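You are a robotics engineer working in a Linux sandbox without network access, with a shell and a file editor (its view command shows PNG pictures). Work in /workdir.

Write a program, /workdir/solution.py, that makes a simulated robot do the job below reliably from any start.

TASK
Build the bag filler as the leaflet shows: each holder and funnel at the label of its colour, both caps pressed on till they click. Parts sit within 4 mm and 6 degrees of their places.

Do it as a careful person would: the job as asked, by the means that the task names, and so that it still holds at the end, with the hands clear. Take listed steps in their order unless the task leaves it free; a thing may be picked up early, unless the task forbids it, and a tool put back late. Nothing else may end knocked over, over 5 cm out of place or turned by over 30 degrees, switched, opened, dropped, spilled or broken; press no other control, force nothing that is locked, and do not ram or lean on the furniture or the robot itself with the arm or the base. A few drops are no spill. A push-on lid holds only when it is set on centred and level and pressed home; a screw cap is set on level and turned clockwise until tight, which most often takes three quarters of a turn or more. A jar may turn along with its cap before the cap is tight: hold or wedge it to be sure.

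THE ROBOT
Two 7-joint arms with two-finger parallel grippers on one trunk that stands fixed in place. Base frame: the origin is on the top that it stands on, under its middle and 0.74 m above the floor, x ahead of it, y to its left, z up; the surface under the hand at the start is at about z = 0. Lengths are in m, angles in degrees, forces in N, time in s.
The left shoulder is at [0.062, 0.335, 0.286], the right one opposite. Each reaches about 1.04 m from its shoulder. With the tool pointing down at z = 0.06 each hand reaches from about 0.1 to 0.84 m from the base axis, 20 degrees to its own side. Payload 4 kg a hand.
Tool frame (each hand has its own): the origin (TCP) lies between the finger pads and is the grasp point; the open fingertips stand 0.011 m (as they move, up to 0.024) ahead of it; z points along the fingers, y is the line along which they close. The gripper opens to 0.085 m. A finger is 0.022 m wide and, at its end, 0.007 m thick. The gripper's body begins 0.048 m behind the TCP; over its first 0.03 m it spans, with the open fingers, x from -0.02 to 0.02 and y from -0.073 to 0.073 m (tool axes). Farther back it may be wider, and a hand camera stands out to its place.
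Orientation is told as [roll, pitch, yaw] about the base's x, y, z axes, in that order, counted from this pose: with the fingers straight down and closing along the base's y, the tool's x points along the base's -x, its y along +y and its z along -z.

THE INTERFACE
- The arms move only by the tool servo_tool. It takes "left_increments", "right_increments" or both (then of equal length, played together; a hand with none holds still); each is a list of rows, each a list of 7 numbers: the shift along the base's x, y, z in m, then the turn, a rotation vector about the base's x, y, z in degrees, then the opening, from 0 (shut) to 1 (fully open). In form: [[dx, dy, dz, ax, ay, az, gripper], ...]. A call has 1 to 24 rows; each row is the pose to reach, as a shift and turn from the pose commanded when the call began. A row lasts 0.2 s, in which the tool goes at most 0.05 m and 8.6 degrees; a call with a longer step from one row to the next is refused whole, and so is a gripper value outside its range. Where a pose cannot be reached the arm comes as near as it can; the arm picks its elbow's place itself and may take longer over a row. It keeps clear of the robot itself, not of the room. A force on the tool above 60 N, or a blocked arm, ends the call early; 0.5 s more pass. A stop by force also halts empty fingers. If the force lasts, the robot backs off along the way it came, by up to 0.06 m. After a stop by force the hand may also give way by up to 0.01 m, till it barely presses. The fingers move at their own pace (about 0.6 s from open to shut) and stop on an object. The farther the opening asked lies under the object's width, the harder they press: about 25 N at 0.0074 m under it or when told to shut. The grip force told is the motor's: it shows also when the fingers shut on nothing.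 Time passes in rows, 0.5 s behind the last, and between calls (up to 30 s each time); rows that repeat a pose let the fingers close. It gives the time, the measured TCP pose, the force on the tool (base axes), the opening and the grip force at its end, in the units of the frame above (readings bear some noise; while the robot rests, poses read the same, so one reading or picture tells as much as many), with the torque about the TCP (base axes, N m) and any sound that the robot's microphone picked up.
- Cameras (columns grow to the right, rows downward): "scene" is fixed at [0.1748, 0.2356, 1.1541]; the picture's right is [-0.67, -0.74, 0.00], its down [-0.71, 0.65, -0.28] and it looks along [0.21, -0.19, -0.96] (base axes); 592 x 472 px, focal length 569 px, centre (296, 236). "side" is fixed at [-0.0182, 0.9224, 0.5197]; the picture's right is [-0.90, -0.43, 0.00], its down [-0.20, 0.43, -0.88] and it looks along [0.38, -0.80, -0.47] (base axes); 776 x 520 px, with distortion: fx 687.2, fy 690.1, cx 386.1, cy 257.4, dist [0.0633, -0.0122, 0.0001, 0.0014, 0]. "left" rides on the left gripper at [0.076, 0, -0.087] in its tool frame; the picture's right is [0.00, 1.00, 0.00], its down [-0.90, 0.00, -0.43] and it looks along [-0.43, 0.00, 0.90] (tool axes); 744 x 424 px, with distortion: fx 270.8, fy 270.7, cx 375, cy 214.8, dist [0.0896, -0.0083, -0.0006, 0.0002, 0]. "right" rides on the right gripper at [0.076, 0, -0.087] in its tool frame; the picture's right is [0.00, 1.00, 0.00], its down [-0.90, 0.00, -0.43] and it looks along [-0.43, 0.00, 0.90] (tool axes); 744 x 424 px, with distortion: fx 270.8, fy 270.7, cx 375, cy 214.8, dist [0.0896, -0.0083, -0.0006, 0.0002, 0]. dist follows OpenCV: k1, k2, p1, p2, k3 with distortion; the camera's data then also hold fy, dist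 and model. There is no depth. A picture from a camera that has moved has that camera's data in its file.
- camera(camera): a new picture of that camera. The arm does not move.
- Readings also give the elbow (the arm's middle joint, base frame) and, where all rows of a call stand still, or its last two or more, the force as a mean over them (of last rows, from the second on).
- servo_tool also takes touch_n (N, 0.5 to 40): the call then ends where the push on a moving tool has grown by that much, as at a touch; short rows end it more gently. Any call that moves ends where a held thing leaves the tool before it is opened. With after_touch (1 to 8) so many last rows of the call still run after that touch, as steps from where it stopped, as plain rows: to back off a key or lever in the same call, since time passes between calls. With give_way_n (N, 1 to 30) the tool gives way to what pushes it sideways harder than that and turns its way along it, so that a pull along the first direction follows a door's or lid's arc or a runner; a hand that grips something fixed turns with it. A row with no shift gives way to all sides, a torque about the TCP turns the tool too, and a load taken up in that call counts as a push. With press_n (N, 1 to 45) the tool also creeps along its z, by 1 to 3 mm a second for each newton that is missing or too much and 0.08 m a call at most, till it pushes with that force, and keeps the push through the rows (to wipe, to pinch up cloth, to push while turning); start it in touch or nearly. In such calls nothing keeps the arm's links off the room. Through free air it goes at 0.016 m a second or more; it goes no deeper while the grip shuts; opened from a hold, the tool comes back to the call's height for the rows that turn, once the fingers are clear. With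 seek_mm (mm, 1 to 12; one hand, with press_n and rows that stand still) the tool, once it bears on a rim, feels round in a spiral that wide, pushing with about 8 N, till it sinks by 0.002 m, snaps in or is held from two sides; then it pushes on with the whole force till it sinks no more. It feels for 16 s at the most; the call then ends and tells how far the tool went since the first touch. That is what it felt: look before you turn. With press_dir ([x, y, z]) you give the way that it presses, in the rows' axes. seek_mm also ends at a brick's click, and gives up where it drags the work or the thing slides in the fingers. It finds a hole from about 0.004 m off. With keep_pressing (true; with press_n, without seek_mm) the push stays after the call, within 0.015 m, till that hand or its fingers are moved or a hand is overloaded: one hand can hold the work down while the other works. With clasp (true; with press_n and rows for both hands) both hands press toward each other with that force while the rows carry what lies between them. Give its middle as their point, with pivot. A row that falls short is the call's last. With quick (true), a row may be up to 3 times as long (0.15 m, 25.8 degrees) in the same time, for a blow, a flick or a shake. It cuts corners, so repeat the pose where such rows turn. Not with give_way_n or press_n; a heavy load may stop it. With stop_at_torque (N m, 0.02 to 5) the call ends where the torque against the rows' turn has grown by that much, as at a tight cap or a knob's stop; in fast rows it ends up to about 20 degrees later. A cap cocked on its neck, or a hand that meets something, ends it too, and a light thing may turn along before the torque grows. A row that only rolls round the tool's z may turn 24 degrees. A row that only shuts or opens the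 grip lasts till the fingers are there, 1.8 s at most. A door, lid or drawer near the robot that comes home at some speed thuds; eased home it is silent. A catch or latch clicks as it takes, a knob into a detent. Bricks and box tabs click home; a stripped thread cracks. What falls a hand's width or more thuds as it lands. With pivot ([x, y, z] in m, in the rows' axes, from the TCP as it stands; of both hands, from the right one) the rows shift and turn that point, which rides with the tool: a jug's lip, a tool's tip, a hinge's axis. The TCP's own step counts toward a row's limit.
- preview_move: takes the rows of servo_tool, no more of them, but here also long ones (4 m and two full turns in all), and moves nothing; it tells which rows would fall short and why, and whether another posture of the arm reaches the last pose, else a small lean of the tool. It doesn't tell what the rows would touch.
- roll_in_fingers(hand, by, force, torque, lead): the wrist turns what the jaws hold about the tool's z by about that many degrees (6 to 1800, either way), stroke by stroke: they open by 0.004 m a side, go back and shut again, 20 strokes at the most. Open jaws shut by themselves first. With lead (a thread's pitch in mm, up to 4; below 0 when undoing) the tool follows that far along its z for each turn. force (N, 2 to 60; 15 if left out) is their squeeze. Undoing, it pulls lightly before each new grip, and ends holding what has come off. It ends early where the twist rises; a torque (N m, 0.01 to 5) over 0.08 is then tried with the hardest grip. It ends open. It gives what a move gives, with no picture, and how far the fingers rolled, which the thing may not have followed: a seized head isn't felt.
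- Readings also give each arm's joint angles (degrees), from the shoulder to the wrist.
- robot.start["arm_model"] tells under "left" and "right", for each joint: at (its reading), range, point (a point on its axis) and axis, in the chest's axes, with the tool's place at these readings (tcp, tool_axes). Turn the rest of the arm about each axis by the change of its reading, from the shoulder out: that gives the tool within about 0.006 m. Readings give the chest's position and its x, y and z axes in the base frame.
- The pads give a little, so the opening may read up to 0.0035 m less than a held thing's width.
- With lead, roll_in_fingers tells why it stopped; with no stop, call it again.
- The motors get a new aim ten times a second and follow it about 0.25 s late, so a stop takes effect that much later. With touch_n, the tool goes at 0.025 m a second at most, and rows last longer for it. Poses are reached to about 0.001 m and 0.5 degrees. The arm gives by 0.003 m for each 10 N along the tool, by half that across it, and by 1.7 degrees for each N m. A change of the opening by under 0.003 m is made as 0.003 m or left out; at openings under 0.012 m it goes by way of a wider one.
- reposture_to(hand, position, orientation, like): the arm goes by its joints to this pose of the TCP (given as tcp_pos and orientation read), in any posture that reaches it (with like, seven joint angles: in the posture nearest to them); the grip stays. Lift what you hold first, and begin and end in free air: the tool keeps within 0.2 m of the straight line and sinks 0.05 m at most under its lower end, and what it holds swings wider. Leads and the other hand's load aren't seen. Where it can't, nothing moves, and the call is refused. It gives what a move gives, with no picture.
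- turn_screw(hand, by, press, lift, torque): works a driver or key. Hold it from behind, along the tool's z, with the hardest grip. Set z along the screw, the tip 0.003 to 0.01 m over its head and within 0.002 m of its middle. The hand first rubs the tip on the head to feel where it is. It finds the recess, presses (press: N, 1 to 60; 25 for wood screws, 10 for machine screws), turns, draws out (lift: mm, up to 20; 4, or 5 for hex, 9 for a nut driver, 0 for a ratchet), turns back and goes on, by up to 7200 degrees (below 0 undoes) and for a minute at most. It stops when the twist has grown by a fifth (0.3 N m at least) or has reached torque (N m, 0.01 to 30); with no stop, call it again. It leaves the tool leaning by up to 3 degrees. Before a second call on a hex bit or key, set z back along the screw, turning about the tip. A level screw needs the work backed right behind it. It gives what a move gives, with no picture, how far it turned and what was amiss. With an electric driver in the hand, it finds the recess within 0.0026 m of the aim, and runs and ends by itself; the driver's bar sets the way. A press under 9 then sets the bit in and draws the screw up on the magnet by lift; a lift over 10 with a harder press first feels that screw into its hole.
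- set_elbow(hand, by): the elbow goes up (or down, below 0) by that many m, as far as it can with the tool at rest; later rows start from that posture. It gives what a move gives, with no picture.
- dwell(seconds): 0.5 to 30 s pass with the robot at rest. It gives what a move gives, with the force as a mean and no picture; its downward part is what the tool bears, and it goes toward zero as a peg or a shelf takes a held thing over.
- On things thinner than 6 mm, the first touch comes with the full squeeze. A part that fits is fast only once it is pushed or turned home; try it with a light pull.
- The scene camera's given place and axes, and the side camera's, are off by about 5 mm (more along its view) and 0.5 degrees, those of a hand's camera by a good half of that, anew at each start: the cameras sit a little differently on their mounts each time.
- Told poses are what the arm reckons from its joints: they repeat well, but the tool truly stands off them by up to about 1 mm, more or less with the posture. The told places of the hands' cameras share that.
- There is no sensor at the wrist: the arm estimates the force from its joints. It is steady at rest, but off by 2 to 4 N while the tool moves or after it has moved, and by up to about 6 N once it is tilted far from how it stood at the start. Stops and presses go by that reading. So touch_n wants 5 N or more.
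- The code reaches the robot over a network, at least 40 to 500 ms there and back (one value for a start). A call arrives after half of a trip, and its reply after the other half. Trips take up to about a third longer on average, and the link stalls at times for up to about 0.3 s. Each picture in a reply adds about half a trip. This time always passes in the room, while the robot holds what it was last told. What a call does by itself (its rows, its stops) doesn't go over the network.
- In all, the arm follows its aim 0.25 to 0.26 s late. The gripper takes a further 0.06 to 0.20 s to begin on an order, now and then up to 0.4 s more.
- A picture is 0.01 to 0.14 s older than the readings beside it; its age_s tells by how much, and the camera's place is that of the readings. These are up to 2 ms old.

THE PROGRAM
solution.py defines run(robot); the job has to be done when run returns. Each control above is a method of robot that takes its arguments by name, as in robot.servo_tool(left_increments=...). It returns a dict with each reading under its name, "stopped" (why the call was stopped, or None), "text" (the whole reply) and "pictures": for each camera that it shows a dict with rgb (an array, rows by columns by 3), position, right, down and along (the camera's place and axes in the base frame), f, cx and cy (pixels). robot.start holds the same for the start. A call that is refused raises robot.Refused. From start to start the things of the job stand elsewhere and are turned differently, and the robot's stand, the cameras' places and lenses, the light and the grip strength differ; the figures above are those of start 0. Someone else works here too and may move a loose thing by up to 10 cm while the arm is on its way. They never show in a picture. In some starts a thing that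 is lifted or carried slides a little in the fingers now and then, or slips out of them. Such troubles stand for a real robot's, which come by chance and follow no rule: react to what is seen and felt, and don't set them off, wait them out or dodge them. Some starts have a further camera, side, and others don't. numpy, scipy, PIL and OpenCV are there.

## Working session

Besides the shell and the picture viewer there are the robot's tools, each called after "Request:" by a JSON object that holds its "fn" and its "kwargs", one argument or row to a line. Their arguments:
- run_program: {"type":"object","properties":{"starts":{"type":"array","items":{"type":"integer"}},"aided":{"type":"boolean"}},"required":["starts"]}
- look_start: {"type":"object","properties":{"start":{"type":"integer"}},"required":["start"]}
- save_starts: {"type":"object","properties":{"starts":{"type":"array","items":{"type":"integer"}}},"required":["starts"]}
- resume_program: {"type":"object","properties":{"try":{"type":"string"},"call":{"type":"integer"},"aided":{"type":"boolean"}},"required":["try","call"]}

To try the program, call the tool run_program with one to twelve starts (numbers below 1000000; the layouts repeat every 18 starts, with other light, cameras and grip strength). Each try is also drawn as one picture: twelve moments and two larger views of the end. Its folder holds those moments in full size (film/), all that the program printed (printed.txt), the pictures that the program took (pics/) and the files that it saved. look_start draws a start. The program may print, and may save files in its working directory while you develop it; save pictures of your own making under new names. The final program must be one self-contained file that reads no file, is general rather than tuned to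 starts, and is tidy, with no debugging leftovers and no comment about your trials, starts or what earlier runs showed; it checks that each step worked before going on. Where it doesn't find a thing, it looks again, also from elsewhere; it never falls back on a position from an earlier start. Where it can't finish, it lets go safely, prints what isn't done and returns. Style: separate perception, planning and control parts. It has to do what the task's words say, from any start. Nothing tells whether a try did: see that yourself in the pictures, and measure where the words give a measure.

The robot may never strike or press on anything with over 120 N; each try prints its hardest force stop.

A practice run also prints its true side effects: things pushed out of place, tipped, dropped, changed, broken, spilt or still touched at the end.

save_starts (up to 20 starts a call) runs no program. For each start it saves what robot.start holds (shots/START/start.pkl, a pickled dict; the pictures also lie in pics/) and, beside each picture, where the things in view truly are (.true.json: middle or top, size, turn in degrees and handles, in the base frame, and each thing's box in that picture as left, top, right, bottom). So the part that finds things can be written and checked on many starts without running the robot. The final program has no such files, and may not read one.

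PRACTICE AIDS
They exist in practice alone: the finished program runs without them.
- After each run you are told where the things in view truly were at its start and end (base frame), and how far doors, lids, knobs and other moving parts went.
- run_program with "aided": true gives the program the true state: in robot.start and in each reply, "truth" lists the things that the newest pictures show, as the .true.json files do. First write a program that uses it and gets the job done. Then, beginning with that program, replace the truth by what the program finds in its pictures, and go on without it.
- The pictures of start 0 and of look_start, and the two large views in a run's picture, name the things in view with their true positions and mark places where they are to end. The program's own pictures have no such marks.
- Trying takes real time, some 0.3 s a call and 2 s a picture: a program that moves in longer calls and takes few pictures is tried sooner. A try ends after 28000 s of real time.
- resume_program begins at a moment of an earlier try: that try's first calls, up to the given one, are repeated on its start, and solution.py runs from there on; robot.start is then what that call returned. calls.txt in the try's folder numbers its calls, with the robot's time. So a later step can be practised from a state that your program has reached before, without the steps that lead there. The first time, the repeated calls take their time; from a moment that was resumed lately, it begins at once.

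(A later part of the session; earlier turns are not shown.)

```bash
cd /workdir; cat src/50_plan.py
```

```text
# ======================================================================================================
# Planning: grasps and transfers
# ======================================================================================================

PARKED = {"left": np.array([-60.0, -12, 0, 124, 0, 68, 0]), "right": np.array([-15.0, -12, 0, 124, 0, 68, 0])}
SIDE_PADDING, LEAST_GAP, TRAVEL_GAP = 0.0018, 0.0012, 0.018
FINGER_ROOMS = (0.01, 0.006, 0.0035)
MOST_TILT, TILT_UNIT = 68, 20


@dataclass(eq=False)
class Grip:
    """The tool's pose in the frame of the thing that it holds, the thing's width there, and how poor a hold it is."""
    tool: np.ndarray
    width: float
    cost: float = 0.0


def grips_about(point, width, bites, cost=0.0, turned=np.eye(4)):
    """Grips from all round the y axis through a point, the fingertips so far past it (mm; the best first)."""
    return [Grip(shift(*np.divide(point, 1000)) @ turned @ turn(Y, pitch) @ TOOL_DOWN
                 @ shift(z=bite / 1000 - fingertip_lead(width / 1000)), width / 1000, cost + 0.4 * rank)
            for rank, bite in enumerate(bites) for pitch in range(-165, 181, 15)]


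GRIPS = {
    HOLDER: grips_about((0, 0, 26), 36, (-4, -10, -15)) + grips_about((0, 0, 26), 52, (-4, -8), 0.2, turn(Z, 90)),
    UPRIGHT: grips_about((0, 0, 105), 12, (8,), 0, turn(Z, 90)) + grips_about((0, 0, 100), 58, (8, 4), 0.6),
    DECK: [grip for x in (0, 20, -20, 40, -40) for grip in grips_about((x, 0, 5), 58, (9, 3.5), abs(x) / 30)],
    CAP: grips_about((0, 0, 9), 22.6, (6.5, 4.5, 2.5)) + grips_about((0, 0, 11), 22.6, (2, 0), 1.5)
    + grips_about((0, 0, 9.5), 19, (7, 3), 1.5, turn(X, 90)),
    FUNNEL: grips_about((0, 0, 75), 58, (11, 6)),
    STOPPER: grips_about((0, 0, 68.5), 17.8, (8.5, 4)) + grips_about((0, 0, 64), 17.8, (2, 0, -2), 0.8)
    + grips_about((0, 0, 17), 31, (6,), 1.5),
}
FINGERTIPS_ON_CAP = Grip(shift(z=CAP.shape.high[2] + fingertip_lead(0)) @ TOOL_DOWN, 0.0)
SLOT_TILTS = {HOLDER: 50, UPRIGHT: 35, DECK: 35, CAP: 68, FUNNEL: 62, STOPPER: 62}


@cache
def close_solids(kind):
    """Solids that wrap a thing closely, in its own frame."""
    if kind is LEAFLET:
        return [box((-0.222, 0.222), (-0.168, 0.168), (-0.1, 0.009))]
    solids = []
    for body in kind.shape.bodies:
        for low, high in itertools.pairwise(body.rings):
            layers = np.linspace(low, high, int(abs(high[1] - low[1]) / 0.0045) + 2) if high[0] > low[0] else []
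            for a, b in itertools.pairwise(layers):
                half_x, half_y, corner = np.maximum(a, b)[1:] + SIDE_PADDING
                solids.append(Solid(shift(*body.middle[:2], (a[0] + b[0]) / 2), (half_x, half_y, (b[0] - a[0]) / 2), corner))
    return solids


@cache
def rough_solids(kind):
    """One solid round the whole thing."""
    if kind is LEAFLET:
        return close_solids(kind)
    half = (kind.shape.high - kind.shape.low) / 2
    return [Solid(shift(*kind.shape.middle), tuple(half), 0 if kind.period else half[0])]


def solids_of(things, wrap):
    return [solid.moved(thing.pose) for thing in things for solid in wrap(thing.kind)]


def load_spheres(load):
    """Spheres on the skin of a held thing, in the tool frame."""
    points = load.thing.shape.points
    points = points[np.unique(np.round(points / 0.014), axis=0, return_index=True)[1]]
    return np.insert(carry(inverse(load.grip.tool), points), 3, 0.003, axis=1)


@cache
def working_spheres(opening):
    """The gripper for work at close quarters: exact at the fingertips, with some allowance farther back."""
    return np.vstack([finger_corners(opening), finger_spheres(opening), hand_spheres(opening) + [0, 0, 0, 0.002]])


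def tilts_of(tools):
    return np.degrees(np.arccos(np.clip(-tools[..., 2, 2], -1, 1)))


@dataclass(eq=False)
class Stance:
    """How a hand takes or sets a thing. Empty, it comes or goes back along its fingers; loaded, it rises or sinks."""
    hand: str
    grip: Grip
    thing: Thing
    spin: np.ndarray
    cost: float
    opening: float = 0.0
    back: float = 0.0
    rise: float = 0.0

    @property
    def tool(self):
        return self.thing.pose @ self.spin @ self.grip.tool

    @property
    def hover(self):
        return self.tool @ shift(z=-self.back)

    @property
    def above(self):
        return shift(z=self.rise) @ self.tool


@dataclass
class Transfer:
    """One thing, taken and set down in one grip: into a slot or, without one, at a free spot."""
    thing: Thing
    taking: Stance
    setting: Stance
    slot: Slot = None


class Planner:
    """Plans for one arm at a time, the other being parked."""

    def __init__(self, scene, without=(), chance=None):
        self.room, self.chance = scene.room, chance
        self.arms = {hand: Kinematics(hand) for hand in HANDS}
        things = [thing for thing in scene.things if thing not in without]
        self.close = self.room.solids + [arm.column for arm in self.arms.values()] + solids_of(things, close_solids)
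        rough = self.room.solids + solids_of(things, rough_solids)
        self.spaces = {hand: Space(self.arms[hand], rough + self.arms[idle].solids(PARKED[idle]), gripper_spheres(0))
                       for hand, idle in itertools.permutations(HANDS)}

    def _drafts(self, hand, thing, grip, most_tilt):
        """The stances in which the closed gripper is clear and the wrist within reach; the cheapest first."""
        turns = spins(thing.kind)
        tools = thing.pose @ turns @ grip.tool
        to_wrist = tools[:, :3, 3] - WRIST_TO_TCP * tools[:, :3, 2] - self.arms[hand].shoulder
        spans, tilts = np.linalg.norm(to_wrist, axis=1), tilts_of(tools)
        chosen = np.flatnonzero((tilts < most_tilt) & (spans > 0.235) & (spans < 0.73))
        if not len(chosen):
            return []
        tools, spheres = tools[chosen], working_spheres(grip.width)
        gaps = distance_to(self.close, spheres_at(tools, spheres), 0.06) - spheres[:, 3]
        sight = np.linspace((0.015, 0, 0), CAMERA_MOUNT[:3, 3] - 0.08 * Z, 8)
        costs = (tilts[chosen] / TILT_UNIT + 2 * ramp(spans[chosen], 0.66, 0.73) + 0.5 * ramp(spans[chosen], 0.28, 0.235)
                 + 0.3 * (1 - (unit(to_wrist[chosen] * [1, 1, 0]) * tools[:, :3, 0]).sum(1))
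                 + ramp(gaps[:, spheres[:, 2] < fingertip_lead(grip.width) - 0.015].min(1), 0.025, 0)
                 + (distance_to(self.close, spheres_at(tools, sight), 0.01).min(1) < 0))
        if self.chance:
            costs += self.chance.uniform(0, 1.5, len(costs))
        return [Stance(hand, grip, thing, turns[chosen[index]], costs[index])
                for index in np.argsort(costs) if gaps[index].min() > LEAST_GAP]

    def _way_out(self, poses, spheres, close, rough, load=np.zeros((0, 4))):
        """The index of the first of the poses, from the fifth on, that is in free air; None if the way is barred."""
        free = sphere_gaps(rough, poses, np.vstack([spheres, load])) > TRAVEL_GAP + 0.002
        end = 4 + np.argmax(free[4:])
        return end if free[end] and sphere_gaps(close, poses[:end], spheres).min() > LEAST_GAP else None

    def _completed(self, stance):
        """The stance with its opening and its ways in and out; None if there are none or the arm can't go them."""
        tool, grip, thing, distances = stance.tool, stance.grip, stance.thing, np.arange(0, 0.2, 0.01)
        space = self.spaces[stance.hand]
        close, rough = self.close + solids_of([thing], close_solids), space.solids + solids_of([thing], rough_solids)
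        for rank, room in enumerate(FINGER_ROOMS):
            opening = min(grip.width + 2 * room, FULL_OPENING)
            spheres = working_spheres(opening)
            if sphere_gaps(self.close, [tool], spheres[spheres[:, 3] > 0.004])[0] < room / 3 and room > FINGER_ROOMS[-1]:
                continue
            back = self._way_out([tool @ shift(z=-distance) for distance in distances], spheres, close, rough)
            if back:
                break
        else:
            return None
        rise = self._way_out([shift(z=distance) @ tool for distance in distances], working_spheres(grip.width),
                             self.close, space.solids, load_spheres(stance))
        if not rise:
            return None
        stance = replace(stance, cost=stance.cost + 0.25 * rank, opening=opening,
                         back=max(distances[back], 0.07), rise=distances[rise])
        return stance if len(space.postures(stance.hover, [tool, stance.above, tool])) else None

    def _best(self, drafts, most_cost=np.inf):
        best = None
        for draft in drafts:
            if draft.cost >= (best.cost if best else most_cost):
                break
            best = min(filter(None, (best, self._completed(draft))), key=attrgetter("cost"), default=None)
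        return best

    def setting(self, hand, grip, goal, most_tilt=MOST_TILT):
        """The stance in which the hand sets what it holds at the goal; None if there is none."""
        return self._best(self._drafts(hand, goal, grip, most_tilt))

    def transfer(self, thing, goal, most_tilt=MOST_TILT, hands=HANDS):
        """The cheapest pair of stances that takes the thing to the goal in one grip; None if there is none."""
        def bound(grip):
            return grip.cost + sum(tilts_of(end.pose @ spins(end.kind) @ grip.tool).min() for end in (thing, goal)) / TILT_UNIT

        best, least = None, np.inf
        for grip, hand in itertools.product(sorted(GRIPS[thing.kind], key=bound), hands):
            settings = bound(grip) < least - 0.3 and self._drafts(hand, goal, grip, most_tilt)
            takings = settings and self._drafts(hand, thing, grip, MOST_TILT)
            taking = takings and self._best(takings, least - grip.cost - settings[0].cost)
            setting = taking and self._best(settings, least - grip.cost - taking.cost)
            if setting:
                best, least = Transfer(thing, taking, setting), grip.cost + taking.cost + setting.cost
        return best

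    def free_spots(self, thing, hand, shunned, count=3):
        """Places on the table or a board where the thing has room, well within the hand's reach; the best first."""
        spots = np.vstack([ground_grid(TABLE_XS[::4], TABLE_YS[::4], z).reshape(-1, 3) for z in (0, BOARD_TOP)])
        reaches = np.linalg.norm((spots - self.arms[hand].shoulder)[:, :2], axis=1)
        spots = spots[self.room.has_table_at(spots) & (spots[:, 0] > 0.12) & (np.abs(reaches - 0.43) < 0.2)]
        spots = spots[np.linalg.norm(spots - shunned, axis=1) > 0.2] if shunned is not None else spots
        radius = np.ptp(thing.shape.corners, axis=0).max() / 2 + 0.012
        patch = square_of_shifts(X, Y, radius, radius / 3)
        patches = spots[:, None] + patch[np.linalg.norm(patch, axis=1) < 1.1 * radius]
        spots = spots[(distance_to(self.close, patches + 0.003 * Z).min(1) > 0.002)
                      & (distance_to(self.close, patches - 0.003 * Z).max(1) < 0)]
        merits = (np.minimum(distance_to(self.close, spots + 0.05 * Z), 0.04) + distance_to(self.close, spots + 0.12 * Z)
                  - 0.3 * np.abs(np.linalg.norm((spots - self.arms[hand].shoulder)[:, :2], axis=1) - 0.38)
                  - 0.05 * np.linalg.norm(spots - thing.middle, axis=1))
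        chosen = []
        for spot in spots[np.argsort(-merits)]:
            if len(chosen) < count and all(np.linalg.norm(spot - other) > 0.08 for other in chosen):
                chosen.append(spot)
        return chosen

    def rests(self, thing, hand, shunned=None):
        """The thing at free spots, with several headings: standing at first, then lying."""
        spots = self.free_spots(thing, hand, shunned)
        for tip, spot in itertools.product(thing.kind.tips[:2], spots):
            for yaw in range(0, (thing.kind.period or 1) if tip[2, 2] > 0.9 else 360, 45):
                yield thing.at(shift(*spot) @ turn(Z, yaw) @ thing.shape.resting(tip))

    def asides(self, thing, shunned=None):
        """Transfers of the thing to free spots."""
        for hand in sorted(HANDS, key=lambda hand: np.linalg.norm(self.arms[hand].shoulder - thing.middle)):
            if any(self._best(self._drafts(hand, thing, grip, MOST_TILT)) for grip in GRIPS[thing.kind]):
                yield from filter(None, (self.transfer(thing, rest, hands=[hand]) for rest in self.rests(thing, hand, shunned)))

    def towards(self, thing, goal, stops):
        """The first transfer of a way that takes the thing into its slot, at the goal, with so many stops between."""
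        if not stops:
            return self.transfer(thing, goal, SLOT_TILTS[thing.kind])
        firsts = itertools.islice(self.asides(thing), 30 if stops == 1 else 3)
        return next((first for first in firsts if self.towards(first.setting.thing, goal, stops - 1)), None)


def next_transfer(scene, chance=None):
    """What to move next: a part into an open slot, else on its way there, else a neighbour out of a part's way."""
    pairs = [(thing, slot) for slot in scene.open_slots() for thing in scene.loose if slot.takes(thing)]
    pairs.sort(key=lambda pair: (pair[0].pose[2, 2] < 0.99, np.linalg.norm(pair[0].middle - scene.part_in(pair[1]).middle)))
    if chance:
        chance.shuffle(pairs)
    for stops, (thing, slot) in itertools.product(range(3), pairs):
        transfer = Planner(scene, [thing], chance).towards(thing, scene.goal(slot), stops)
        if transfer:
            return transfer if stops else replace(transfer, slot=slot)
    for thing, _ in pairs:
        for neighbour in sorted(scene.loose, key=lambda other: np.linalg.norm(other.middle - thing.middle))[1:]:
            if np.linalg.norm(neighbour.middle - thing.middle) < 0.18:
                for transfer in Planner(scene, [neighbour], chance).asides(neighbour, thing.middle):
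                    return transfer
    return None


def other_hand(hand):
    return HANDS[hand == "left"]


def viewpoints(target, distances, bearing):
    """Tool poses from which the hand's camera sees the target, from about that bearing; the best first."""
    sight = carry(CAMERA_MOUNT @ turn(X, 10), Z) - CAMERA_MOUNT[:3, 3]
    choices = sorted(itertools.product(distances, (0, 20, -20, 40, -40), (10, 0, 25, -15)),
                     key=lambda choice: 300 * choice[0] + abs(choice[1]) + abs(choice[2] - 10))
    return [shift(*target) @ turn(Z, bearing + 180 + aside) @ turn(Y, -lean) @ TOOL_DOWN
            @ shift(*-(CAMERA_MOUNT[:3, 3] + distance * sight)) for distance, aside, lean in choices]
```

```bash
cd /workdir; cat src/40_kin.py; cat view/ov.txt | head -60
```

```text
# ======================================================================================================
# Planning: the arm's kinematics and its room
# ======================================================================================================

HANDS = ("left", "right")
TOOL_DOWN = np.diag([-1.0, 1.0, -1.0, 1.0])
CAMERA_MOUNT = frame(Y, unit(np.array([-0.903, 0, -0.429])), unit(np.array([-0.429, 0, 0.903])), (0.076, 0, -0.087))
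FULL_OPENING = 0.085
UPPER_ARM, FOREARM, WRIST_TO_TCP = 0.4208, 0.3143, 0.3095
JOINT_LOW = np.array([-172, -123, -172, 10, -172, 5, -172])
JOINT_HIGH = np.array([172, 123, 172, 144, 172, 115, 172])
JOINT_RESERVE = np.array([6, 4, 6, 1.5, 6, 4, 6])
SWIVELS = (-75, -55, -40, -25, 0, 25, 40, 55, 75)


def fingertip_lead(opening):
    """How far the fingertips stand ahead of the TCP: the fingers swing on links as they close."""
    return np.sqrt(0.0575 ** 2 - (opening / 2 - 0.0057) ** 2) - 0.0328


def finger_spheres(opening):
    """The pads of both fingers as rows of x, y, z and radius in the tool frame."""
    tip, inner = fingertip_lead(opening), opening / 2
    return np.array([(x, side * (inner + radius), tip - back, radius)
                     for side in (-1, 1)
                     for back, radius in ((0.003, 0.0037), (0.011, 0.0045), (0.02, 0.0055), (0.031, 0.007))
                     for x in (radius - 0.0115, 0, 0.0115 - radius)])


def finger_corners(opening):
    return np.array([(x, side * (opening / 2 + out), fingertip_lead(opening), 0)
                     for side in (-1, 1) for out in (0, 0.007) for x in (-0.011, 0.011)])


def hand_spheres(opening):
    """The gripper behind its pads, with the wrist and the cameras."""
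    tip, inner = fingertip_lead(opening), opening / 2
    knuckle = 0.063 - 0.012 * (1 - opening / FULL_OPENING)
    links = [(inner + 0.009, tip - 0.045, 0.012), (inner + 0.022, tip - 0.052, 0.011),
             ((inner + 0.022 + knuckle) / 2, tip - 0.073, 0.012), (knuckle, tip - 0.094, 0.013),
             (inner / 2 + 0.011, tip / 2 - 0.063, 0.013), (0.035, -0.085, 0.018)]
    rows = [(x, side * y, z, radius) for y, z, radius in links for side in (-1, 1) for x in (-0.007, 0.007)]
    rows += [(0, 0, -0.087, 0.024), (0, 0, -0.11, 0.043), (0, 0, -0.145, 0.048), (0, 0, -0.185, 0.048),
             (0, 0, -0.225, 0.046), (0, 0, -0.265, 0.046),
             (0.082, 0, -0.098, 0.023), (0.052, 0, -0.112, 0.015), (-0.038, 0, -0.103, 0.022),
             (0.057, -0.027, -0.158, 0.026), (0.057, 0, -0.158, 0.026), (0.057, 0.027, -0.158, 0.026)]
    return np.array(rows)


def gripper_spheres(opening):
    return np.vstack([finger_spheres(opening), hand_spheres(opening)])


def spheres_at(poses, spheres):
    """The spheres' middles for each of the poses."""
    return spheres[:, :3] @ poses[:, :3, :3].transpose(0, 2, 1) + poses[:, None, :3, 3]


def sphere_gaps(solids, poses, spheres):
    """For each pose, the least gap between the spheres and the solids."""
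    return (distance_to(solids, spheres_at(np.asarray(poses), spheres)) - spheres[:, 3]).min(1)


class Kinematics:
    """One arm. Postures are rows of seven joint angles, as the robot reads them."""

    LINK_RADII = np.array([0.052, 0.052, 0.052, 0.055, 0.055, 0.05, 0.046, 0.045, 0.045, 0.045])

    def __init__(self, hand):
        side = 1 if hand == "left" else -1
        self.shoulder = np.array([0.06, 0.33 * side, 0.2859])
        self.signs = np.array([-side, 1, side, 1, side, 1, side])
        self.offsets = [self.shoulder, 0 * X, 0.0118 * side * Y, UPPER_ARM * Z, -0.0128 * side * Y,
                        FOREARM * Z, -0.0003 * side * Y]
        self.column = cylinder(0.05, (0, 0.33), *self.shoulder[:2])

    def chain(self, postures):
        """Tool poses, and a point on and the direction of each joint's axis."""
        angles = np.radians(np.atleast_2d(postures) * self.signs)
        count = len(angles)
        axes, place = np.tile(np.eye(3), (count, 1, 1)), np.zeros((count, 3))
        points, directions = np.zeros((2, count, 7, 3))
        for joint, offset in enumerate(self.offsets):
            about, first, second = (1, 2, 0) if joint % 2 else (2, 0, 1)
            place = place + axes @ offset
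            points[:, joint], directions[:, joint] = place, axes[:, :, about] * self.signs[joint]
            cos, sin = np.cos(angles[:, joint, None]), np.sin(angles[:, joint, None])
            a, b = axes[:, :, first].copy(), axes[:, :, second].copy()
            axes[:, :, first], axes[:, :, second] = cos * a + sin * b, cos * b - sin * a
        tools = np.tile(np.eye(4), (count, 1, 1))
        tools[:, :3, :3] = axes * [-1, -1, 1]
        tools[:, :3, 3] = place + WRIST_TO_TCP * axes[:, :, 2]
        return tools, points, directions

    def tool(self, posture):
        return self.chain(posture)[0][0]

    def links(self, postures):
        """Tool poses, and the middles of the spheres that cover the arm from the shoulder to the wrist."""
        tools, points, directions = self.chain(postures)
        shoulder, elbow, wrist = points[:, 1], points[:, 3], points[:, 5]
        spheres = [shoulder + share * (elbow - shoulder) for share in (0.25, 0.5, 0.75)]
        spheres += [elbow + side * directions[:, 3] for side in (-0.022, 0.022)]
        spheres += [elbow + share * (wrist - elbow) for share in (0.25, 0.5, 0.75)]
        spheres += [wrist + side * directions[:, 5] for side in (-0.015, 0.015)]
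        return tools, np.stack(spheres, 1)

    def follow(self, postures, goal, steps=6):
        """Where the arm ends when it takes the tool straight to the goal with the least joint motion."""
        postures = np.array(np.atleast_2d(postures), float)
        for left in list(range(steps, 0, -1)) + [1, 1, 1]:
            tools, points, directions = self.chain(postures)
            miss = np.hstack([goal[..., :3, 3] - tools[:, :3, 3], Rotation.from_matrix(
                goal[..., :3, :3] @ tools[:, :3, :3].transpose(0, 2, 1)).as_rotvec()])
            jacobian = np.concatenate([np.cross(directions, tools[:, None, :3, 3] - points), directions], 2)
            weights = np.linalg.solve(jacobian.transpose(0, 2, 1) @ jacobian + 1e-5 * np.eye(6), miss[..., None])
            postures += np.degrees(np.clip(jacobian @ weights / left, -0.5, 0.5))[..., 0]
        return postures, (np.linalg.norm(miss, axis=1) < 0.001) & in_range(postures)

    def track(self, posture, poses):
        """The postures in which the arm takes the tool through closely spaced poses, as far as it gets."""
        postures = []
        for pose in poses:
            posture, good = self.follow(posture, pose, steps=1)
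            if not good[0]:
                break
            postures.append(posture[0])
        return np.reshape(postures, (-1, 7))

    def postures(self, goal, swivels=SWIVELS):
        """Postures within the joints' ranges that put the tool at the goal, for some swivels of the elbow."""
        to_wrist = goal[:3, 3] - WRIST_TO_TCP * goal[:3, 2] - self.shoulder
        span = np.linalg.norm(to_wrist)
        if not 0.23 < span < 0.735:
            return np.zeros((0, 7))
        bend = np.arccos((span ** 2 - UPPER_ARM ** 2 - FOREARM ** 2) / (2 * UPPER_ARM * FOREARM))
        along = (span ** 2 + UPPER_ARM ** 2 - FOREARM ** 2) / (2 * span)
        aside = unit(np.cross(Z, to_wrist))
        above = np.cross(to_wrist / span, aside)
        guesses = []
        for swivel in np.radians(swivels):
            elbow = along * to_wrist / span + np.sqrt(UPPER_ARM ** 2 - along ** 2) * (
                np.cos(swivel) * above + np.sin(swivel) * aside)
            upper, fore = unit(elbow), unit(to_wrist - elbow)
            hinge = unit(np.cross(upper, fore))
            shoulder = np.column_stack([np.cross(hinge, upper), hinge, upper])
            wrist = np.array([np.cross(hinge, fore), hinge, fore]) @ goal[:3, :3] * [-1, -1, 1]
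            guesses += [np.r_[self._ball_angles(shoulder, flip), bend, self._ball_angles(wrist, 1)] for flip in (1, -1)]
        postures, good = self.follow(np.degrees(guesses) * self.signs, goal, steps=1)
        return postures[good & in_range(postures, JOINT_RESERVE)]

    def aimed(self, postures, directions):
        """The postures with their wrists bent so that the tool points along the directions."""
        straight = self.chain(postures * [1, 1, 1, 1, 0, 0, 0])[0][:, :3, :3] * [-1, -1, 1]
        x, y, z = np.einsum("nij,ni->jn", straight, unit(directions))
        wrists = np.degrees(np.column_stack([np.arctan2(y, x), np.arccos(np.clip(z, -1, 1))])) * self.signs[4:6]
        return np.hstack([postures[:, :4], wrists, postures[:, 6:]])

    @staticmethod
    def _ball_angles(axes, flip):
        return (np.arctan2(flip * axes[1, 2], flip * axes[0, 2]), flip * np.arccos(np.clip(axes[2, 2], -1, 1)),
                np.arctan2(flip * axes[2, 1], -flip * axes[2, 0]))

    def solids(self, posture):
        """The whole arm as an obstacle."""
        tools, middles = self.links(posture)
        hand = gripper_spheres(FULL_OPENING)
        hand = hand[(hand[:, 3] > 0.02) | (hand[:, 0] == 0)]
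        balls = list(zip(middles[0], self.LINK_RADII + 0.015)) + list(zip(carry(tools[0], hand[:, :3]), hand[:, 3] + 0.02))
        return [self.column] + [Solid(shift(*middle), (radius,) * 3, radius) for middle, radius in balls]


class Space:
    """What one arm, with the spheres that ride on its tool, has to keep clear of."""

    LINK_GAP, LEAST_LINK_GAP = 0.022, 0.006

    def __init__(self, arm, solids, riders, gap=0.018):
        self.arm, self.solids, self.riders, self.gap = arm, solids, riders, gap

    def link_gaps(self, postures):
        return (distance_to(self.solids, self.arm.links(postures)[1]) - self.arm.LINK_RADII).min(1)

    def gaps(self, postures):
        """For each posture, the least gap of the links and the least gap of what rides on the tool."""
        tools, middles = self.arm.links(postures)
        points = np.hstack([middles, spheres_at(tools, self.riders)])
        outside = distance_to(self.solids, points) - np.r_[self.arm.LINK_RADII, self.riders[:, 3]]
        links, riders = np.split(outside, [middles.shape[1]], axis=1)
        points = points[:, middles.shape[1]:]
        own = distance_to([self.arm.column], points)
        for sphere in range(3):
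            own = np.minimum(own, np.linalg.norm(points - middles[:, sphere, None], axis=2) - 0.06)
        return links.min(1), np.minimum(riders, own - self.riders[:, 3]).min(1)

    def clear_along(self, postures):
        """Whether a run of postures is free. Near an end that is tight it may be as tight as that end."""
        gone = np.r_[0, np.cumsum(np.abs(np.diff(postures, axis=0)).max(1))]
        for gaps, wanted in zip(self.gaps(postures), (self.LINK_GAP, self.gap)):
            allowed = np.minimum(gaps[0] + 0.0003 * gone, gaps[-1] + 0.0003 * (gone[-1] - gone)) - 0.002
            if (gaps < np.minimum(wanted, allowed)).any():
                return False
        return True

    def passable(self, start, end):
        return all(self.clear_along(joint_line(start, end, spacing)) for spacing in (10.0, 2.0))

    def lead_on(self, postures, onward, gap):
        """Which of the postures let the tool go on through the onward poses, the links clear by gap."""
        good = self.link_gaps(postures) > gap
        for pose in onward:
            postures, reached = self.arm.follow(postures, pose)
            good &= reached & (self.link_gaps(postures) > gap)
        return good

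    def postures(self, goal, onward=()):
        postures = self.arm.postures(goal)
        return postures[self.lead_on(postures, onward, self.LINK_GAP)] if len(postures) else postures

    def route(self, start, goal, onward=(), seed=0):
        """Closely spaced postures from start to a goal pose or a goal posture; None if none are found."""
        if np.ndim(goal) == 1:
            ends = np.array([goal], float)
        else:
            line = pose_line(self.arm.tool(start), goal, 0.015, 3.0)
            run = self.arm.track(start, line)
            if len(run) == len(line) and self.lead_on(run[-1:], onward, self.LINK_GAP * 0.7)[0] \
                    and self.clear_along(np.vstack([start, run])):
                return run
            ends = self.postures(goal, onward)
        if not len(ends):
            return None
        corners = self._search(start, ends, np.random.default_rng(seed))
        return corners and np.vstack([joint_line(a, b, 3.0)[1:] for a, b in itertools.pairwise(corners)])

    def _search(self, start, ends, chance):
        """The corners of a short free path through a net of postures, whose strands are checked as needed."""
        nearest = ends[np.argmin(joint_travel(ends, start))]
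        if self.passable(start, nearest):
            return [start, nearest]
        nodes = np.vstack([start, ends, self._samples(start, ends, chance)])
        lengths = joint_travel(nodes[:, None], nodes[None]) + 5
        near = lengths <= np.quantile(lengths, 0.12, axis=1)
        net, checked = np.where(near | near.T, lengths, 0), set()
        for _ in range(400):
            totals, before = dijkstra(csr_matrix(net), indices=0, return_predecessors=True)
            path = [1 + np.argmin(totals[1:1 + len(ends)])]
            if np.isinf(totals[path[0]]):
                return None
            while path[-1]:
                path.append(before[path[-1]])
            blocked = [(a, b) for a, b in itertools.pairwise(path)
                       if (a, b) not in checked and not self.passable(nodes[a], nodes[b])]
            if not blocked:
                return self._shortened(list(nodes[path[::-1]]))
            checked.update(itertools.pairwise(path))
            for a, b in blocked:
                net[a, b] = net[b, a] = 0
        return None

    def _samples(self, start, ends, chance, count=3000):
        """Free postures scattered between start and ends, the tool pointing much as it does there."""
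        ends = ends[chance.choice(len(ends), count, p=softmax(-joint_travel(ends, start) / 80))]
        shares, spreads = chance.uniform(size=(count, 1)), chance.uniform(4, 45, (count, 1))
        postures = start + shares * (ends - start) + spreads * chance.normal(size=(count, 7)) * [1, 1, 1, 0.6, 0, 0, 0.3]
        aims = (1 - shares) * self.arm.tool(start)[:3, 2] + shares * self.arm.chain(ends)[0][:, :3, 2]
        postures = self.arm.aimed(postures, aims + 0.15 * chance.normal(size=(count, 3)))
        postures = postures[in_range(postures, 2 * JOINT_RESERVE)]
        postures = postures[self.link_gaps(postures) > self.LINK_GAP + 0.005]
        return postures[self._free(postures)][:350]

    def _free(self, postures):
        links, riders = self.gaps(postures)
        return (links > self.LINK_GAP) & (riders > self.gap)

    def _shortened(self, corners):
        for _ in range(3):
            index = 1
            while index < len(corners) - 1:
                before, here, after = corners[index - 1:index + 2]
                if self.passable(before, after):
                    del corners[index]
                    continue
                nearer = (before + 3 * here + after) / 5
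                if self._free(nearer)[0] and self.passable(before, nearer) and self.passable(nearer, after):
                    corners[index] = nearer
                index += 1
        return corners

    def safe_drift(self, posture, route):
        """How many of the route's tool poses the arm can run through while it picks its elbow itself."""
        run = self.arm.track(posture, self.arm.chain(route)[0])
        if not len(run):
            return 0
        planned = route[:len(run)]
        floor = np.minimum(self.link_gaps(planned) - 0.004, 2 * self.LEAST_LINK_GAP)
        good = (self.link_gaps(run) > floor) & (np.abs(run - planned).max(1) < 32)
        return len(run) if good.all() else int(np.argmin(good))


def in_range(postures, reserve=0):
    return ((postures > JOINT_LOW + reserve) & (postures < JOINT_HIGH - reserve)).all(-1)


def joint_travel(a, b):
    return np.linalg.norm((a - b) * [1, 1, 1, 1, 0.7, 0.7, 0.5], axis=-1)


def joint_line(start, end, spacing):
    return np.linspace(start, end, int(np.abs(end - start).max() / spacing) + 2)


def pose_line(start, end, metres, degrees):
    """Poses after start, up to end, in equal steps no longer than given."""
    step = step_between(start, end)
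    count = int(max(np.linalg.norm(step[:3]) / metres, np.degrees(np.linalg.norm(step[3:])) / degrees)) + 1
    return [nudged(start, step * (index + 1) / count) for index in range(count)]

== start 0 ['scene', 'right', 'left', 'side'] [0.3747, 0.0412, 0.2712] [0.2889, -0.2412, 0.3431] [-0.1, -0.1, 0.1] [0.1, 0.0, 0.0] [-0.0001, -0.0, 0.2859] {'scene': ((472, 592, 3), 569.4), 'right': ((424, 744, 3), 270.8), 'left': ((424, 744, 3), 270.8), 'side': ((520, 776, 3), 687.2)}
   filler base [0.311, 0.022, 0.013] [0.33, 0.11, 0.026] -154.0 0 [0.0, 0.026]
   filler leaflet [0.62, 0.05, 0.133] [0.42, 0.193, 0.265] -90.0 0 [0.0, 0.265]
   funnel deck [0.369, 0.339, 0.021] [0.308, 0.058, 0.01] 3.0 0 [0.016, 0.026]
   green bag holder [0.177, -0.281, 0.032] [0.052, 0.036, 0.052] -143.0 12 [0.0, 0.064]
   green funnel [0.46, -0.147, 0.05] [0.059, 0.059, 0.084] -177.0 0 [0.008, 0.092]
   locking cap [0.181, 0.417, 0.01] [0.023, 0.023, 0.019] -152.0 0 [0.0, 0.019]
   locking cap [0.325, 0.446, 0.018] [0.023, 0.023, 0.019] 8.0 0 [0.008, 0.027]
   red bag holder [0.178, -0.361, 0.032] [0.052, 0.036, 0.052] 162.0 13 [0.0, 0.064]
   red funnel [0.445, -0.28, 0.05] [0.059, 0.059, 0.084] -90.0 0 [0.008, 0.092]
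   stopper [0.371, -0.22, 0.047] [0.031, 0.031, 0.078] 149.0 0 [0.008, 0.086]
   stopper [0.377, -0.401, 0.047] [0.031, 0.031, 0.078] 105.0 0 [0.008, 0.086]
   stopper [0.292, -0.382, 0.047] [0.031, 0.031, 0.078] 25.0 0 [0.008, 0.086]
   upright [0.429, 0.523, 0.078] [0.012, 0.058, 0.14] -87.0 0 [0.008, 0.148]
   upright [0.433, 0.448, 0.078] [0.012, 0.058, 0.14] -87.0 0 [0.008, 0.148]
   yellow bag holder [0.268, -0.153, 0.034] [0.052, 0.036, 0.052] 94.0 0 [0.008, 0.06]
   yellow funnel [0.474, -0.411, 0.05] [0.059, 0.059, 0.084] -32.0 0 [0.008, 0.092]
== start 1 ['scene', 'right', 'left', 'side'] [0.4302, 0.1628, 0.2528] [0.4879, -0.2395, 0.2256] [0.0, 0.0, 0.0] [0.1, 0.0, 0.1] [-0.0, 0.0001, 0.2856] {'scene': ((472, 592, 3), 548.0), 'right': ((424, 744, 3), 270.8), 'left': ((424, 744, 3), 270.8), 'side': ((520, 776, 3), 636.4)}
   filler base [0.284, 0.156, 0.013] [0.33, 0.11, 0.026] 34.0 0 [0.0, 0.026]
   filler leaflet [0.621, 0.153, 0.133] [0.42, 0.193, 0.265] -91.0 0 [0.0, 0.265]
   funnel deck [0.336, 0.394, 0.021] [0.308, 0.058, 0.01] 7.0 0 [0.016, 0.026]
   green bag holder [0.218, -0.157, 0.034] [0.052, 0.036, 0.052] -47.0 0 [0.008, 0.06]
   green funnel [0.439, -0.044, 0.05] [0.059, 0.059, 0.084] 126.0 0 [0.008, 0.092]
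   locking cap [0.224, 0.598, 0.018] [0.023, 0.023, 0.019] -47.0 0 [0.008, 0.027]
   locking cap [0.191, 0.516, 0.018] [0.023, 0.023, 0.019] 112.0 0 [0.008, 0.027]
   red bag holder [0.193, -0.261, 0.034] [0.052, 0.036, 0.052] -113.0 0 [0.008, 0.06]
   red funnel [0.432, -0.172, 0.05] [0.059, 0.059, 0.084] -90.0 0 [0.008, 0.092]
   stopper [0.415, -0.237, 0.047] [0.031, 0.031, 0.078] -36.0 0 [0.008, 0.086]
   stopper [0.491, -0.322, 0.039] [0.031, 0.031, 0.078] -127.0 0 [0.0, 0.078]
   stopper [0.497, -0.122, 0.047] [0.031, 0.031, 0.078] -148.0 0 [0.008, 0.086]
   upright [0.385, 0.581, 0.078] [0.012, 0.058, 0.14] -83.0 0 [0.008, 0.148]
   upright [0.393, 0.506, 0.078] [0.012, 0.058, 0.14] -83.0 0 [0.008, 0.148]
   yellow bag holder [0.264, -0.046, 0.034] [0.052, 0.036, 0.052] 25.0 0 [0.008, 0.06]
   yellow funnel [0.321, -0.305, 0.05] [0.059, 0.059, 0.084] 42.0 0 [0.008, 0.092]
== start 2 ['scene', 'right', 'left', 'side'] [0.3553, 0.1231, 0.2244] [0.5481, -0.2649, 0.2243] [0.0, 0.0, 0.1] [0.0, 0.0, 0.0] [0.0001, 0.0, 0.2856] {'scene': ((472, 592, 3), 526.2), 'right': ((424, 744, 3), 270.8), 'left': ((424, 744, 3), 270.8), 'side': ((520, 776, 3), 569.8)}
   filler base [0.309, 0.108, 0.013] [0.33, 0.11, 0.026] -95.0 0 [0.0, 0.026]
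   filler leaflet [0.57, 0.1, 0.133] [0.42, 0.193, 0.265] -90.0 0 [0.0, 0.265]
   funnel deck [0.3, 0.345, 0.021] [0.308, 0.058, 0.01] 0.0 0 [0.016, 0.026]
   green bag holder [0.172, -0.247, 0.034] [0.052, 0.036, 0.052] -161.0 0 [0.008, 0.06]
   green funnel [0.395, -0.142, 0.05] [0.059, 0.059, 0.084] -90.0 0 [0.008, 0.092]
   locking cap [0.189, 0.576, 0.013] [0.023, 0.023, 0.019] 84.0 25 [0.0, 0.027]
   locking cap [0.32, 0.491, 0.018] [0.023, 0.023, 0.019] 97.0 0 [0.008, 0.027]
   red bag holder [0.227, -0.323, 0.034] [0.052, 0.036, 0.052] 171.0 0 [0.008, 0.06]
   red funnel [0.395, -0.23, 0.05] [0.059, 0.059, 0.084] -90.0 0 [0.008, 0.092]
   stopper [0.231, -0.108, 0.047] [0.031, 0.031, 0.078] -157.0 0 [0.008, 0.086]
   stopper [0.529, -0.209, 0.013] [0.031, 0.031, 0.078] 126.0 97 [-0.009, 0.035]
   stopper [0.308, -0.305, 0.047] [0.031, 0.031, 0.078] 157.0 0 [0.008, 0.086]
   upright [0.37, 0.525, 0.078] [0.012, 0.058, 0.14] -90.0 0 [0.008, 0.148]
   upright [0.37, 0.45, 0.078] [0.012, 0.058, 0.14] -90.0 0 [0.008, 0.148]
   yellow bag holder [0.153, -0.125, 0.034] [0.052, 0.036, 0.052] -45.0 0 [0.008, 0.06]
   yellow funnel [0.42, -0.347, 0.05] [0.059, 0.059, 0.084] 96.0 0 [0.008, 0.092]
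== start 3 ['scene', 'right', 'left', 'side'] [0.5351, 0.0981, 0.2254] [0.2753, -0.2562, 0.3283] [0.0, -0.1, 0.2] [0.1, 0.1, 0.1] [0.0001, 0.0001, 0.2858] {'scene': ((472, 592, 3), 601.8), 'right': ((424, 744, 3), 270.8), 'left': ((424, 744, 3), 270.8), 'side': ((520, 776, 3), 546.9)}
   filler base [0.288, 0.03, 0.013] [0.33, 0.11, 0.026] -172.0 0 [0.0, 0.026]
   filler leaflet [0.612, 0.086, 0.133] [0.42, 0.193, 0.265] -89.0 0 [0.0, 0.265]
   funnel deck [0.324, 0.292, 0.021] [0.308, 0.058, 0.01] 5.0 0 [0.016, 0.026]
   green bag holder [0.231, -0.24, 0.034] [0.052, 0.036, 0.052] 76.0 0 [0.008, 0.06]
   green funnel [0.368, -0.153, 0.05] [0.059, 0.059, 0.084] 108.0 0 [0.008, 0.092]
   locking cap [0.208, 0.491, 0.018] [0.023, 0.023, 0.019] -160.0 0 [0.008, 0.027]
   locking cap [0.19, 0.406, 0.018] [0.023, 0.023, 0.019] -13.0 0 [0.008, 0.027]
   red bag holder [0.191, -0.335, 0.034] [0.052, 0.036, 0.052] 23.0 0 [0.008, 0.06]
```

Request:
{"fn": "run_program", "kwargs": {
  "starts": [0,1,2,5],
  "aided": true
}}

```text
start 0: the program ran to its end; ended at 1031 s after 447 calls; force stops 0; side effects: none; picture: runs/015_start0/film.png
truly, at the start (base frame, m): filler base middle [0.311, 0.022, 0.013], turned -154.0 degrees; upright middle [0.429, 0.523, 0.078], turned -87.0 degrees; upright middle [0.433, 0.448, 0.078], turned -87.0 degrees; funnel deck middle [0.369, 0.339, 0.021], turned 3.0 degrees; red bag holder middle [0.178, -0.361, 0.032], turned 162.0 degrees; red funnel middle [0.445, -0.28, 0.05], turned -90.0 degrees; stopper middle [0.371, -0.22, 0.047], turned 149.0 degrees; yellow bag holder middle [0.268, -0.153, 0.034], turned 94.0 degrees; yellow funnel middle [0.474, -0.411, 0.05], turned -32.0 degrees; stopper middle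 [0.377, -0.401, 0.047], turned 105.0 degrees; green bag holder middle [0.177, -0.281, 0.032], turned -143.0 degrees; green funnel middle [0.46, -0.147, 0.05], turned -177.0 degrees; stopper middle [0.292, -0.382, 0.047], turned 25.0 degrees; locking cap middle [0.181, 0.417, 0.01], turned -152.0 degrees; locking cap middle [0.325, 0.446, 0.018], turned 8.0 degrees; filler leaflet middle [0.62, 0.05, 0.133], turned -90.0 degrees
truly, at the end (base frame, m): filler base middle [0.311, 0.022, 0.013], turned -154.0 degrees; upright middle [0.187, -0.038, 0.076], turned -154.0 degrees; upright middle [0.436, 0.081, 0.076], turned -155.0 degrees; funnel deck middle [0.311, 0.022, 0.129], turned 26.0 degrees; red bag holder middle [0.383, 0.057, 0.044], turned -154.0 degrees; red funnel middle [0.445, -0.28, 0.05], turned -90.0 degrees; stopper middle [0.371, -0.22, 0.047], turned 149.0 degrees; yellow bag holder middle [0.311, 0.022, 0.044], turned 26.0 degrees; yellow funnel middle [0.474, -0.411, 0.05], turned -32.0 degrees; stopper middle [0.377, -0.401, 0.047], turned 105.0 degrees; green bag holder middle [0.239, -0.013, 0.044], turned -154.0 degrees; green funnel middle [0.46, -0.147, 0.05], turned -177.0 degrees; stopper middle [0.292, -0.382, 0.047], turned 25.0 degrees; locking cap middle [0.187, -0.038, 0.145], turned 128.0 degrees; locking cap middle [0.436, 0.082, 0.145], turned -50.0 degrees; funnel board middle [0.35, -0.28, 0.012], turned -90.0 degrees
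Setback: the cap would not click on.
Setback: the cap would not click on.
Setback: the cap would not click on.
Setback: the cap would not click on.
Setback: the cap would not click on.
Setback: the cap would not click on.
Setback: the cap would not click on.
Setback: the cap would not click on.
Setback: the cap would not click on.
Setback: the cap would not click on.
Not in place: first cap, second cap, red funnel, yellow funnel, green funnel, stopper of the red funnel, stopper of the yellow funnel, stopper of the green funnel.
calls 447 views 109 cpu 159 real 598

start 1: the program ran to its end; ended at 1010 s after 443 calls; force stops 0; side effects: filler cap on the floor; picture: runs/015_start1/film.png
truly, at the start (base frame, m): filler base middle [0.284, 0.156, 0.013], turned 34.0 degrees; upright middle [0.385, 0.581, 0.078], turned -83.0 degrees; upright middle [0.393, 0.506, 0.078], turned -83.0 degrees; funnel deck middle [0.336, 0.394, 0.021], turned 7.0 degrees; red bag holder middle [0.193, -0.261, 0.034], turned -113.0 degrees; red funnel middle [0.432, -0.172, 0.05], turned -90.0 degrees; stopper middle [0.415, -0.237, 0.047], turned -36.0 degrees; yellow bag holder middle [0.264, -0.046, 0.034], turned 25.0 degrees; yellow funnel middle [0.321, -0.305, 0.05], turned 42.0 degrees; stopper middle [0.491, -0.322, 0.039], turned -127.0 degrees; green bag holder middle [0.218, -0.157, 0.034], turned -47.0 degrees; green funnel middle [0.439, -0.044, 0.05], turned 126.0 degrees; stopper middle [0.497, -0.122, 0.047], turned -148.0 degrees; locking cap middle [0.224, 0.598, 0.018], turned -47.0 degrees; locking cap middle [0.191, 0.516, 0.018], turned 112.0 degrees; filler leaflet middle [0.621, 0.153, 0.133], turned -91.0 degrees
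truly, at the end (base frame, m): filler base middle [0.284, 0.156, 0.013], turned 34.0 degrees; upright middle [0.17, 0.079, 0.076], turned -146.0 degrees; upright middle [0.398, 0.234, 0.076], turned -146.0 degrees; funnel deck middle [0.284, 0.156, 0.129], turned 34.0 degrees; red bag holder middle [0.218, 0.111, 0.044], turned -146.0 degrees; red funnel middle [0.432, -0.172, 0.05], turned -90.0 degrees; stopper middle [0.415, -0.237, 0.047], turned -36.0 degrees; yellow bag holder middle [0.284, 0.156, 0.044], turned 34.0 degrees; yellow funnel middle [0.321, -0.305, 0.05], turned 42.0 degrees; stopper middle [0.491, -0.322, 0.039], turned -127.0 degrees; green bag holder middle [0.351, 0.201, 0.044], turned 34.0 degrees; green funnel middle [0.439, -0.044, 0.05], turned 126.0 degrees; stopper middle [0.497, -0.122, 0.047], turned -148.0 degrees; locking cap middle [0.17, 0.079, 0.145], turned 44.0 degrees; locking cap middle [0.704, 0.879, -0.729], turned 33.0 degrees; filler frame board middle [0.326, 0.479, 0.011], turned -83.0 degrees
Setback: the cap would not click on.
Setback: the cap would not click on.
Setback: the cap would not click on.
Setback: the cap would not click on.
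Setback: the cap has slipped out of the left hand.
Setback: the cap is no longer where it was.
Setback: the cap is no longer where it was.
Setback: the cap is no longer where it was.
Setback: the cap is no longer where it was.
Not in place: first cap, second cap, red funnel, yellow funnel, green funnel, stopper of the red funnel, stopper of the yellow funnel, stopper of the green funnel.
calls 443 views 122 cpu 426 real 872

start 2: the program ran to its end; ended at 1059 s after 437 calls; force stops 0; side effects: none; picture: runs/015_start2/film.png
truly, at the start (base frame, m): filler base middle [0.309, 0.108, 0.013], turned -95.0 degrees; upright middle [0.37, 0.525, 0.078], turned -90.0 degrees; upright middle [0.37, 0.45, 0.078], turned -90.0 degrees; funnel deck middle [0.3, 0.345, 0.021], turned 0.0 degrees; red bag holder middle [0.227, -0.323, 0.034], turned 171.0 degrees; red funnel middle [0.395, -0.23, 0.05], turned -90.0 degrees; stopper middle [0.231, -0.108, 0.047], turned -157.0 degrees; yellow bag holder middle [0.153, -0.125, 0.034], turned -45.0 degrees; yellow funnel middle [0.42, -0.347, 0.05], turned 96.0 degrees; stopper middle [0.529, -0.209, 0.013], turned 126.0 degrees; green bag holder middle [0.172, -0.247, 0.034], turned -161.0 degrees; green funnel middle [0.395, -0.142, 0.05], turned -90.0 degrees; stopper middle [0.308, -0.305, 0.047], turned 157.0 degrees; locking cap middle [0.189, 0.576, 0.013], turned 84.0 degrees; locking cap middle [0.32, 0.491, 0.018], turned 97.0 degrees; filler leaflet middle [0.57, 0.1, 0.133], turned -90.0 degrees
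truly, at the end (base frame, m): filler base middle [0.309, 0.108, 0.013], turned -95.0 degrees; upright middle [0.297, -0.029, 0.076], turned -95.0 degrees; upright middle [0.32, 0.245, 0.076], turned -95.0 degrees; funnel deck middle [0.309, 0.108, 0.129], turned -95.0 degrees; red bag holder middle [0.316, 0.188, 0.044], turned -95.0 degrees; red funnel middle [0.395, -0.23, 0.05], turned -90.0 degrees; stopper middle [0.231, -0.108, 0.047], turned -157.0 degrees; yellow bag holder middle [0.309, 0.107, 0.044], turned -95.0 degrees; yellow funnel middle [0.42, -0.347, 0.05], turned 96.0 degrees; stopper middle [0.529, -0.209, 0.013], turned 126.0 degrees; green bag holder middle [0.301, 0.027, 0.044], turned -95.0 degrees; green funnel middle [0.395, -0.142, 0.05], turned -90.0 degrees; stopper middle [0.308, -0.305, 0.047], turned 157.0 degrees; locking cap middle [0.189, 0.576, 0.013], turned 84.0 degrees; locking cap middle [0.321, 0.245, 0.145], turned 47.0 degrees; filler frame board middle [0.3, 0.43, 0.011], turned -90.0 degrees
Setback: the holder isn't between the fingers.
Setback: the holder is no longer where it was.
Setback: the cap would not click on.
Setback: the cap would not click on.
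Setback: the cap would not click on.
Setback: the cap would not click on.
Setback: the cap would not click on.
Setback: the cap would not click on.
Setback: the cap would not click on.
Setback: the cap would not click on.
Setback: the cap would not click on.
Setback: the cap would not click on.
Not in place: first cap, second cap, red funnel, yellow funnel, green funnel, stopper of the red funnel, stopper of the yellow funnel, stopper of the green funnel.
calls 437 views 108 cpu 195 real 643

start 5: the program ran to its end; ended at 557 s after 243 calls; force stops 0; side effects: none; picture: runs/015_start5/film.png
truly, at the start (base frame, m): filler base middle [0.351, 0.056, 0.013], turned -90.0 degrees; upright middle [0.446, 0.523, 0.078], turned -88.0 degrees; upright middle [0.448, 0.448, 0.078], turned -88.0 degrees; funnel deck middle [0.381, 0.341, 0.021], turned 2.0 degrees; red bag holder middle [0.295, -0.458, 0.018], turned 178.0 degrees; red funnel middle [0.445, -0.28, 0.05], turned -90.0 degrees; stopper middle [0.365, -0.275, 0.047], turned -74.0 degrees; yellow bag holder middle [0.306, -0.16, 0.034], turned -40.0 degrees; yellow funnel middle [0.454, -0.455, 0.023], turned 13.0 degrees; stopper middle [0.31, -0.26, 0.047], turned 2.0 degrees; green bag holder middle [0.226, -0.286, 0.034], turned -135.0 degrees; green funnel middle [0.47, -0.17, 0.05], turned 162.0 degrees; stopper middle [0.299, -0.362, 0.047], turned 149.0 degrees; locking cap middle [0.374, 0.472, 0.018], turned 98.0 degrees; locking cap middle [0.33, 0.44, 0.018], turned -88.0 degrees; filler leaflet middle [0.62, 0.05, 0.133], turned -90.0 degrees
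truly, at the end (base frame, m): filler base middle [0.351, 0.056, 0.013], turned -90.0 degrees; upright middle [0.446, 0.523, 0.078], turned -88.0 degrees; upright middle [0.448, 0.448, 0.078], turned -88.0 degrees; funnel deck middle [0.381, 0.341, 0.021], turned 2.0 degrees; red bag holder middle [0.68, -0.291, 0.018], turned 51.0 degrees; red funnel middle [0.445, -0.28, 0.05], turned -90.0 degrees; stopper middle [0.365, -0.275, 0.047], turned -74.0 degrees; yellow bag holder middle [0.351, 0.057, 0.044], turned -89.0 degrees; yellow funnel middle [0.454, -0.455, 0.023], turned 13.0 degrees; stopper middle [0.31, -0.26, 0.047], turned 2.0 degrees; green bag holder middle [0.351, -0.024, 0.044], turned -90.0 degrees; green funnel middle [0.47, -0.17, 0.05], turned 162.0 degrees; stopper middle [0.299, -0.362, 0.047], turned 149.0 degrees; locking cap middle [0.374, 0.472, 0.018], turned 98.0 degrees; locking cap middle [0.33, 0.44, 0.018], turned -88.0 degrees; funnel board middle [0.35, -0.28, 0.012], turned -90.0 degrees
Setback: the holder has slipped out of the right hand.
Setback: no way was found to bring the red holder to its place.
Setback: no way was found to bring the red holder to its place.
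Setback: no way was found to bring the red holder to its place.
Setback: no way was found to bring the red holder to its place.
Setback: no way was found to bring the red holder to its place.
Setback: no way was found to bring the red holder to its place.
Setback: no way was found to bring the red holder to its place.
Not in place: red holder, first upright, second upright, deck, first cap, second cap, red funnel, yellow funnel, green funnel, stopper of the red funnel, stopper of the yellow funnel, stopper of the green funnel.
calls 243 views 58 cpu 136 real 396
```

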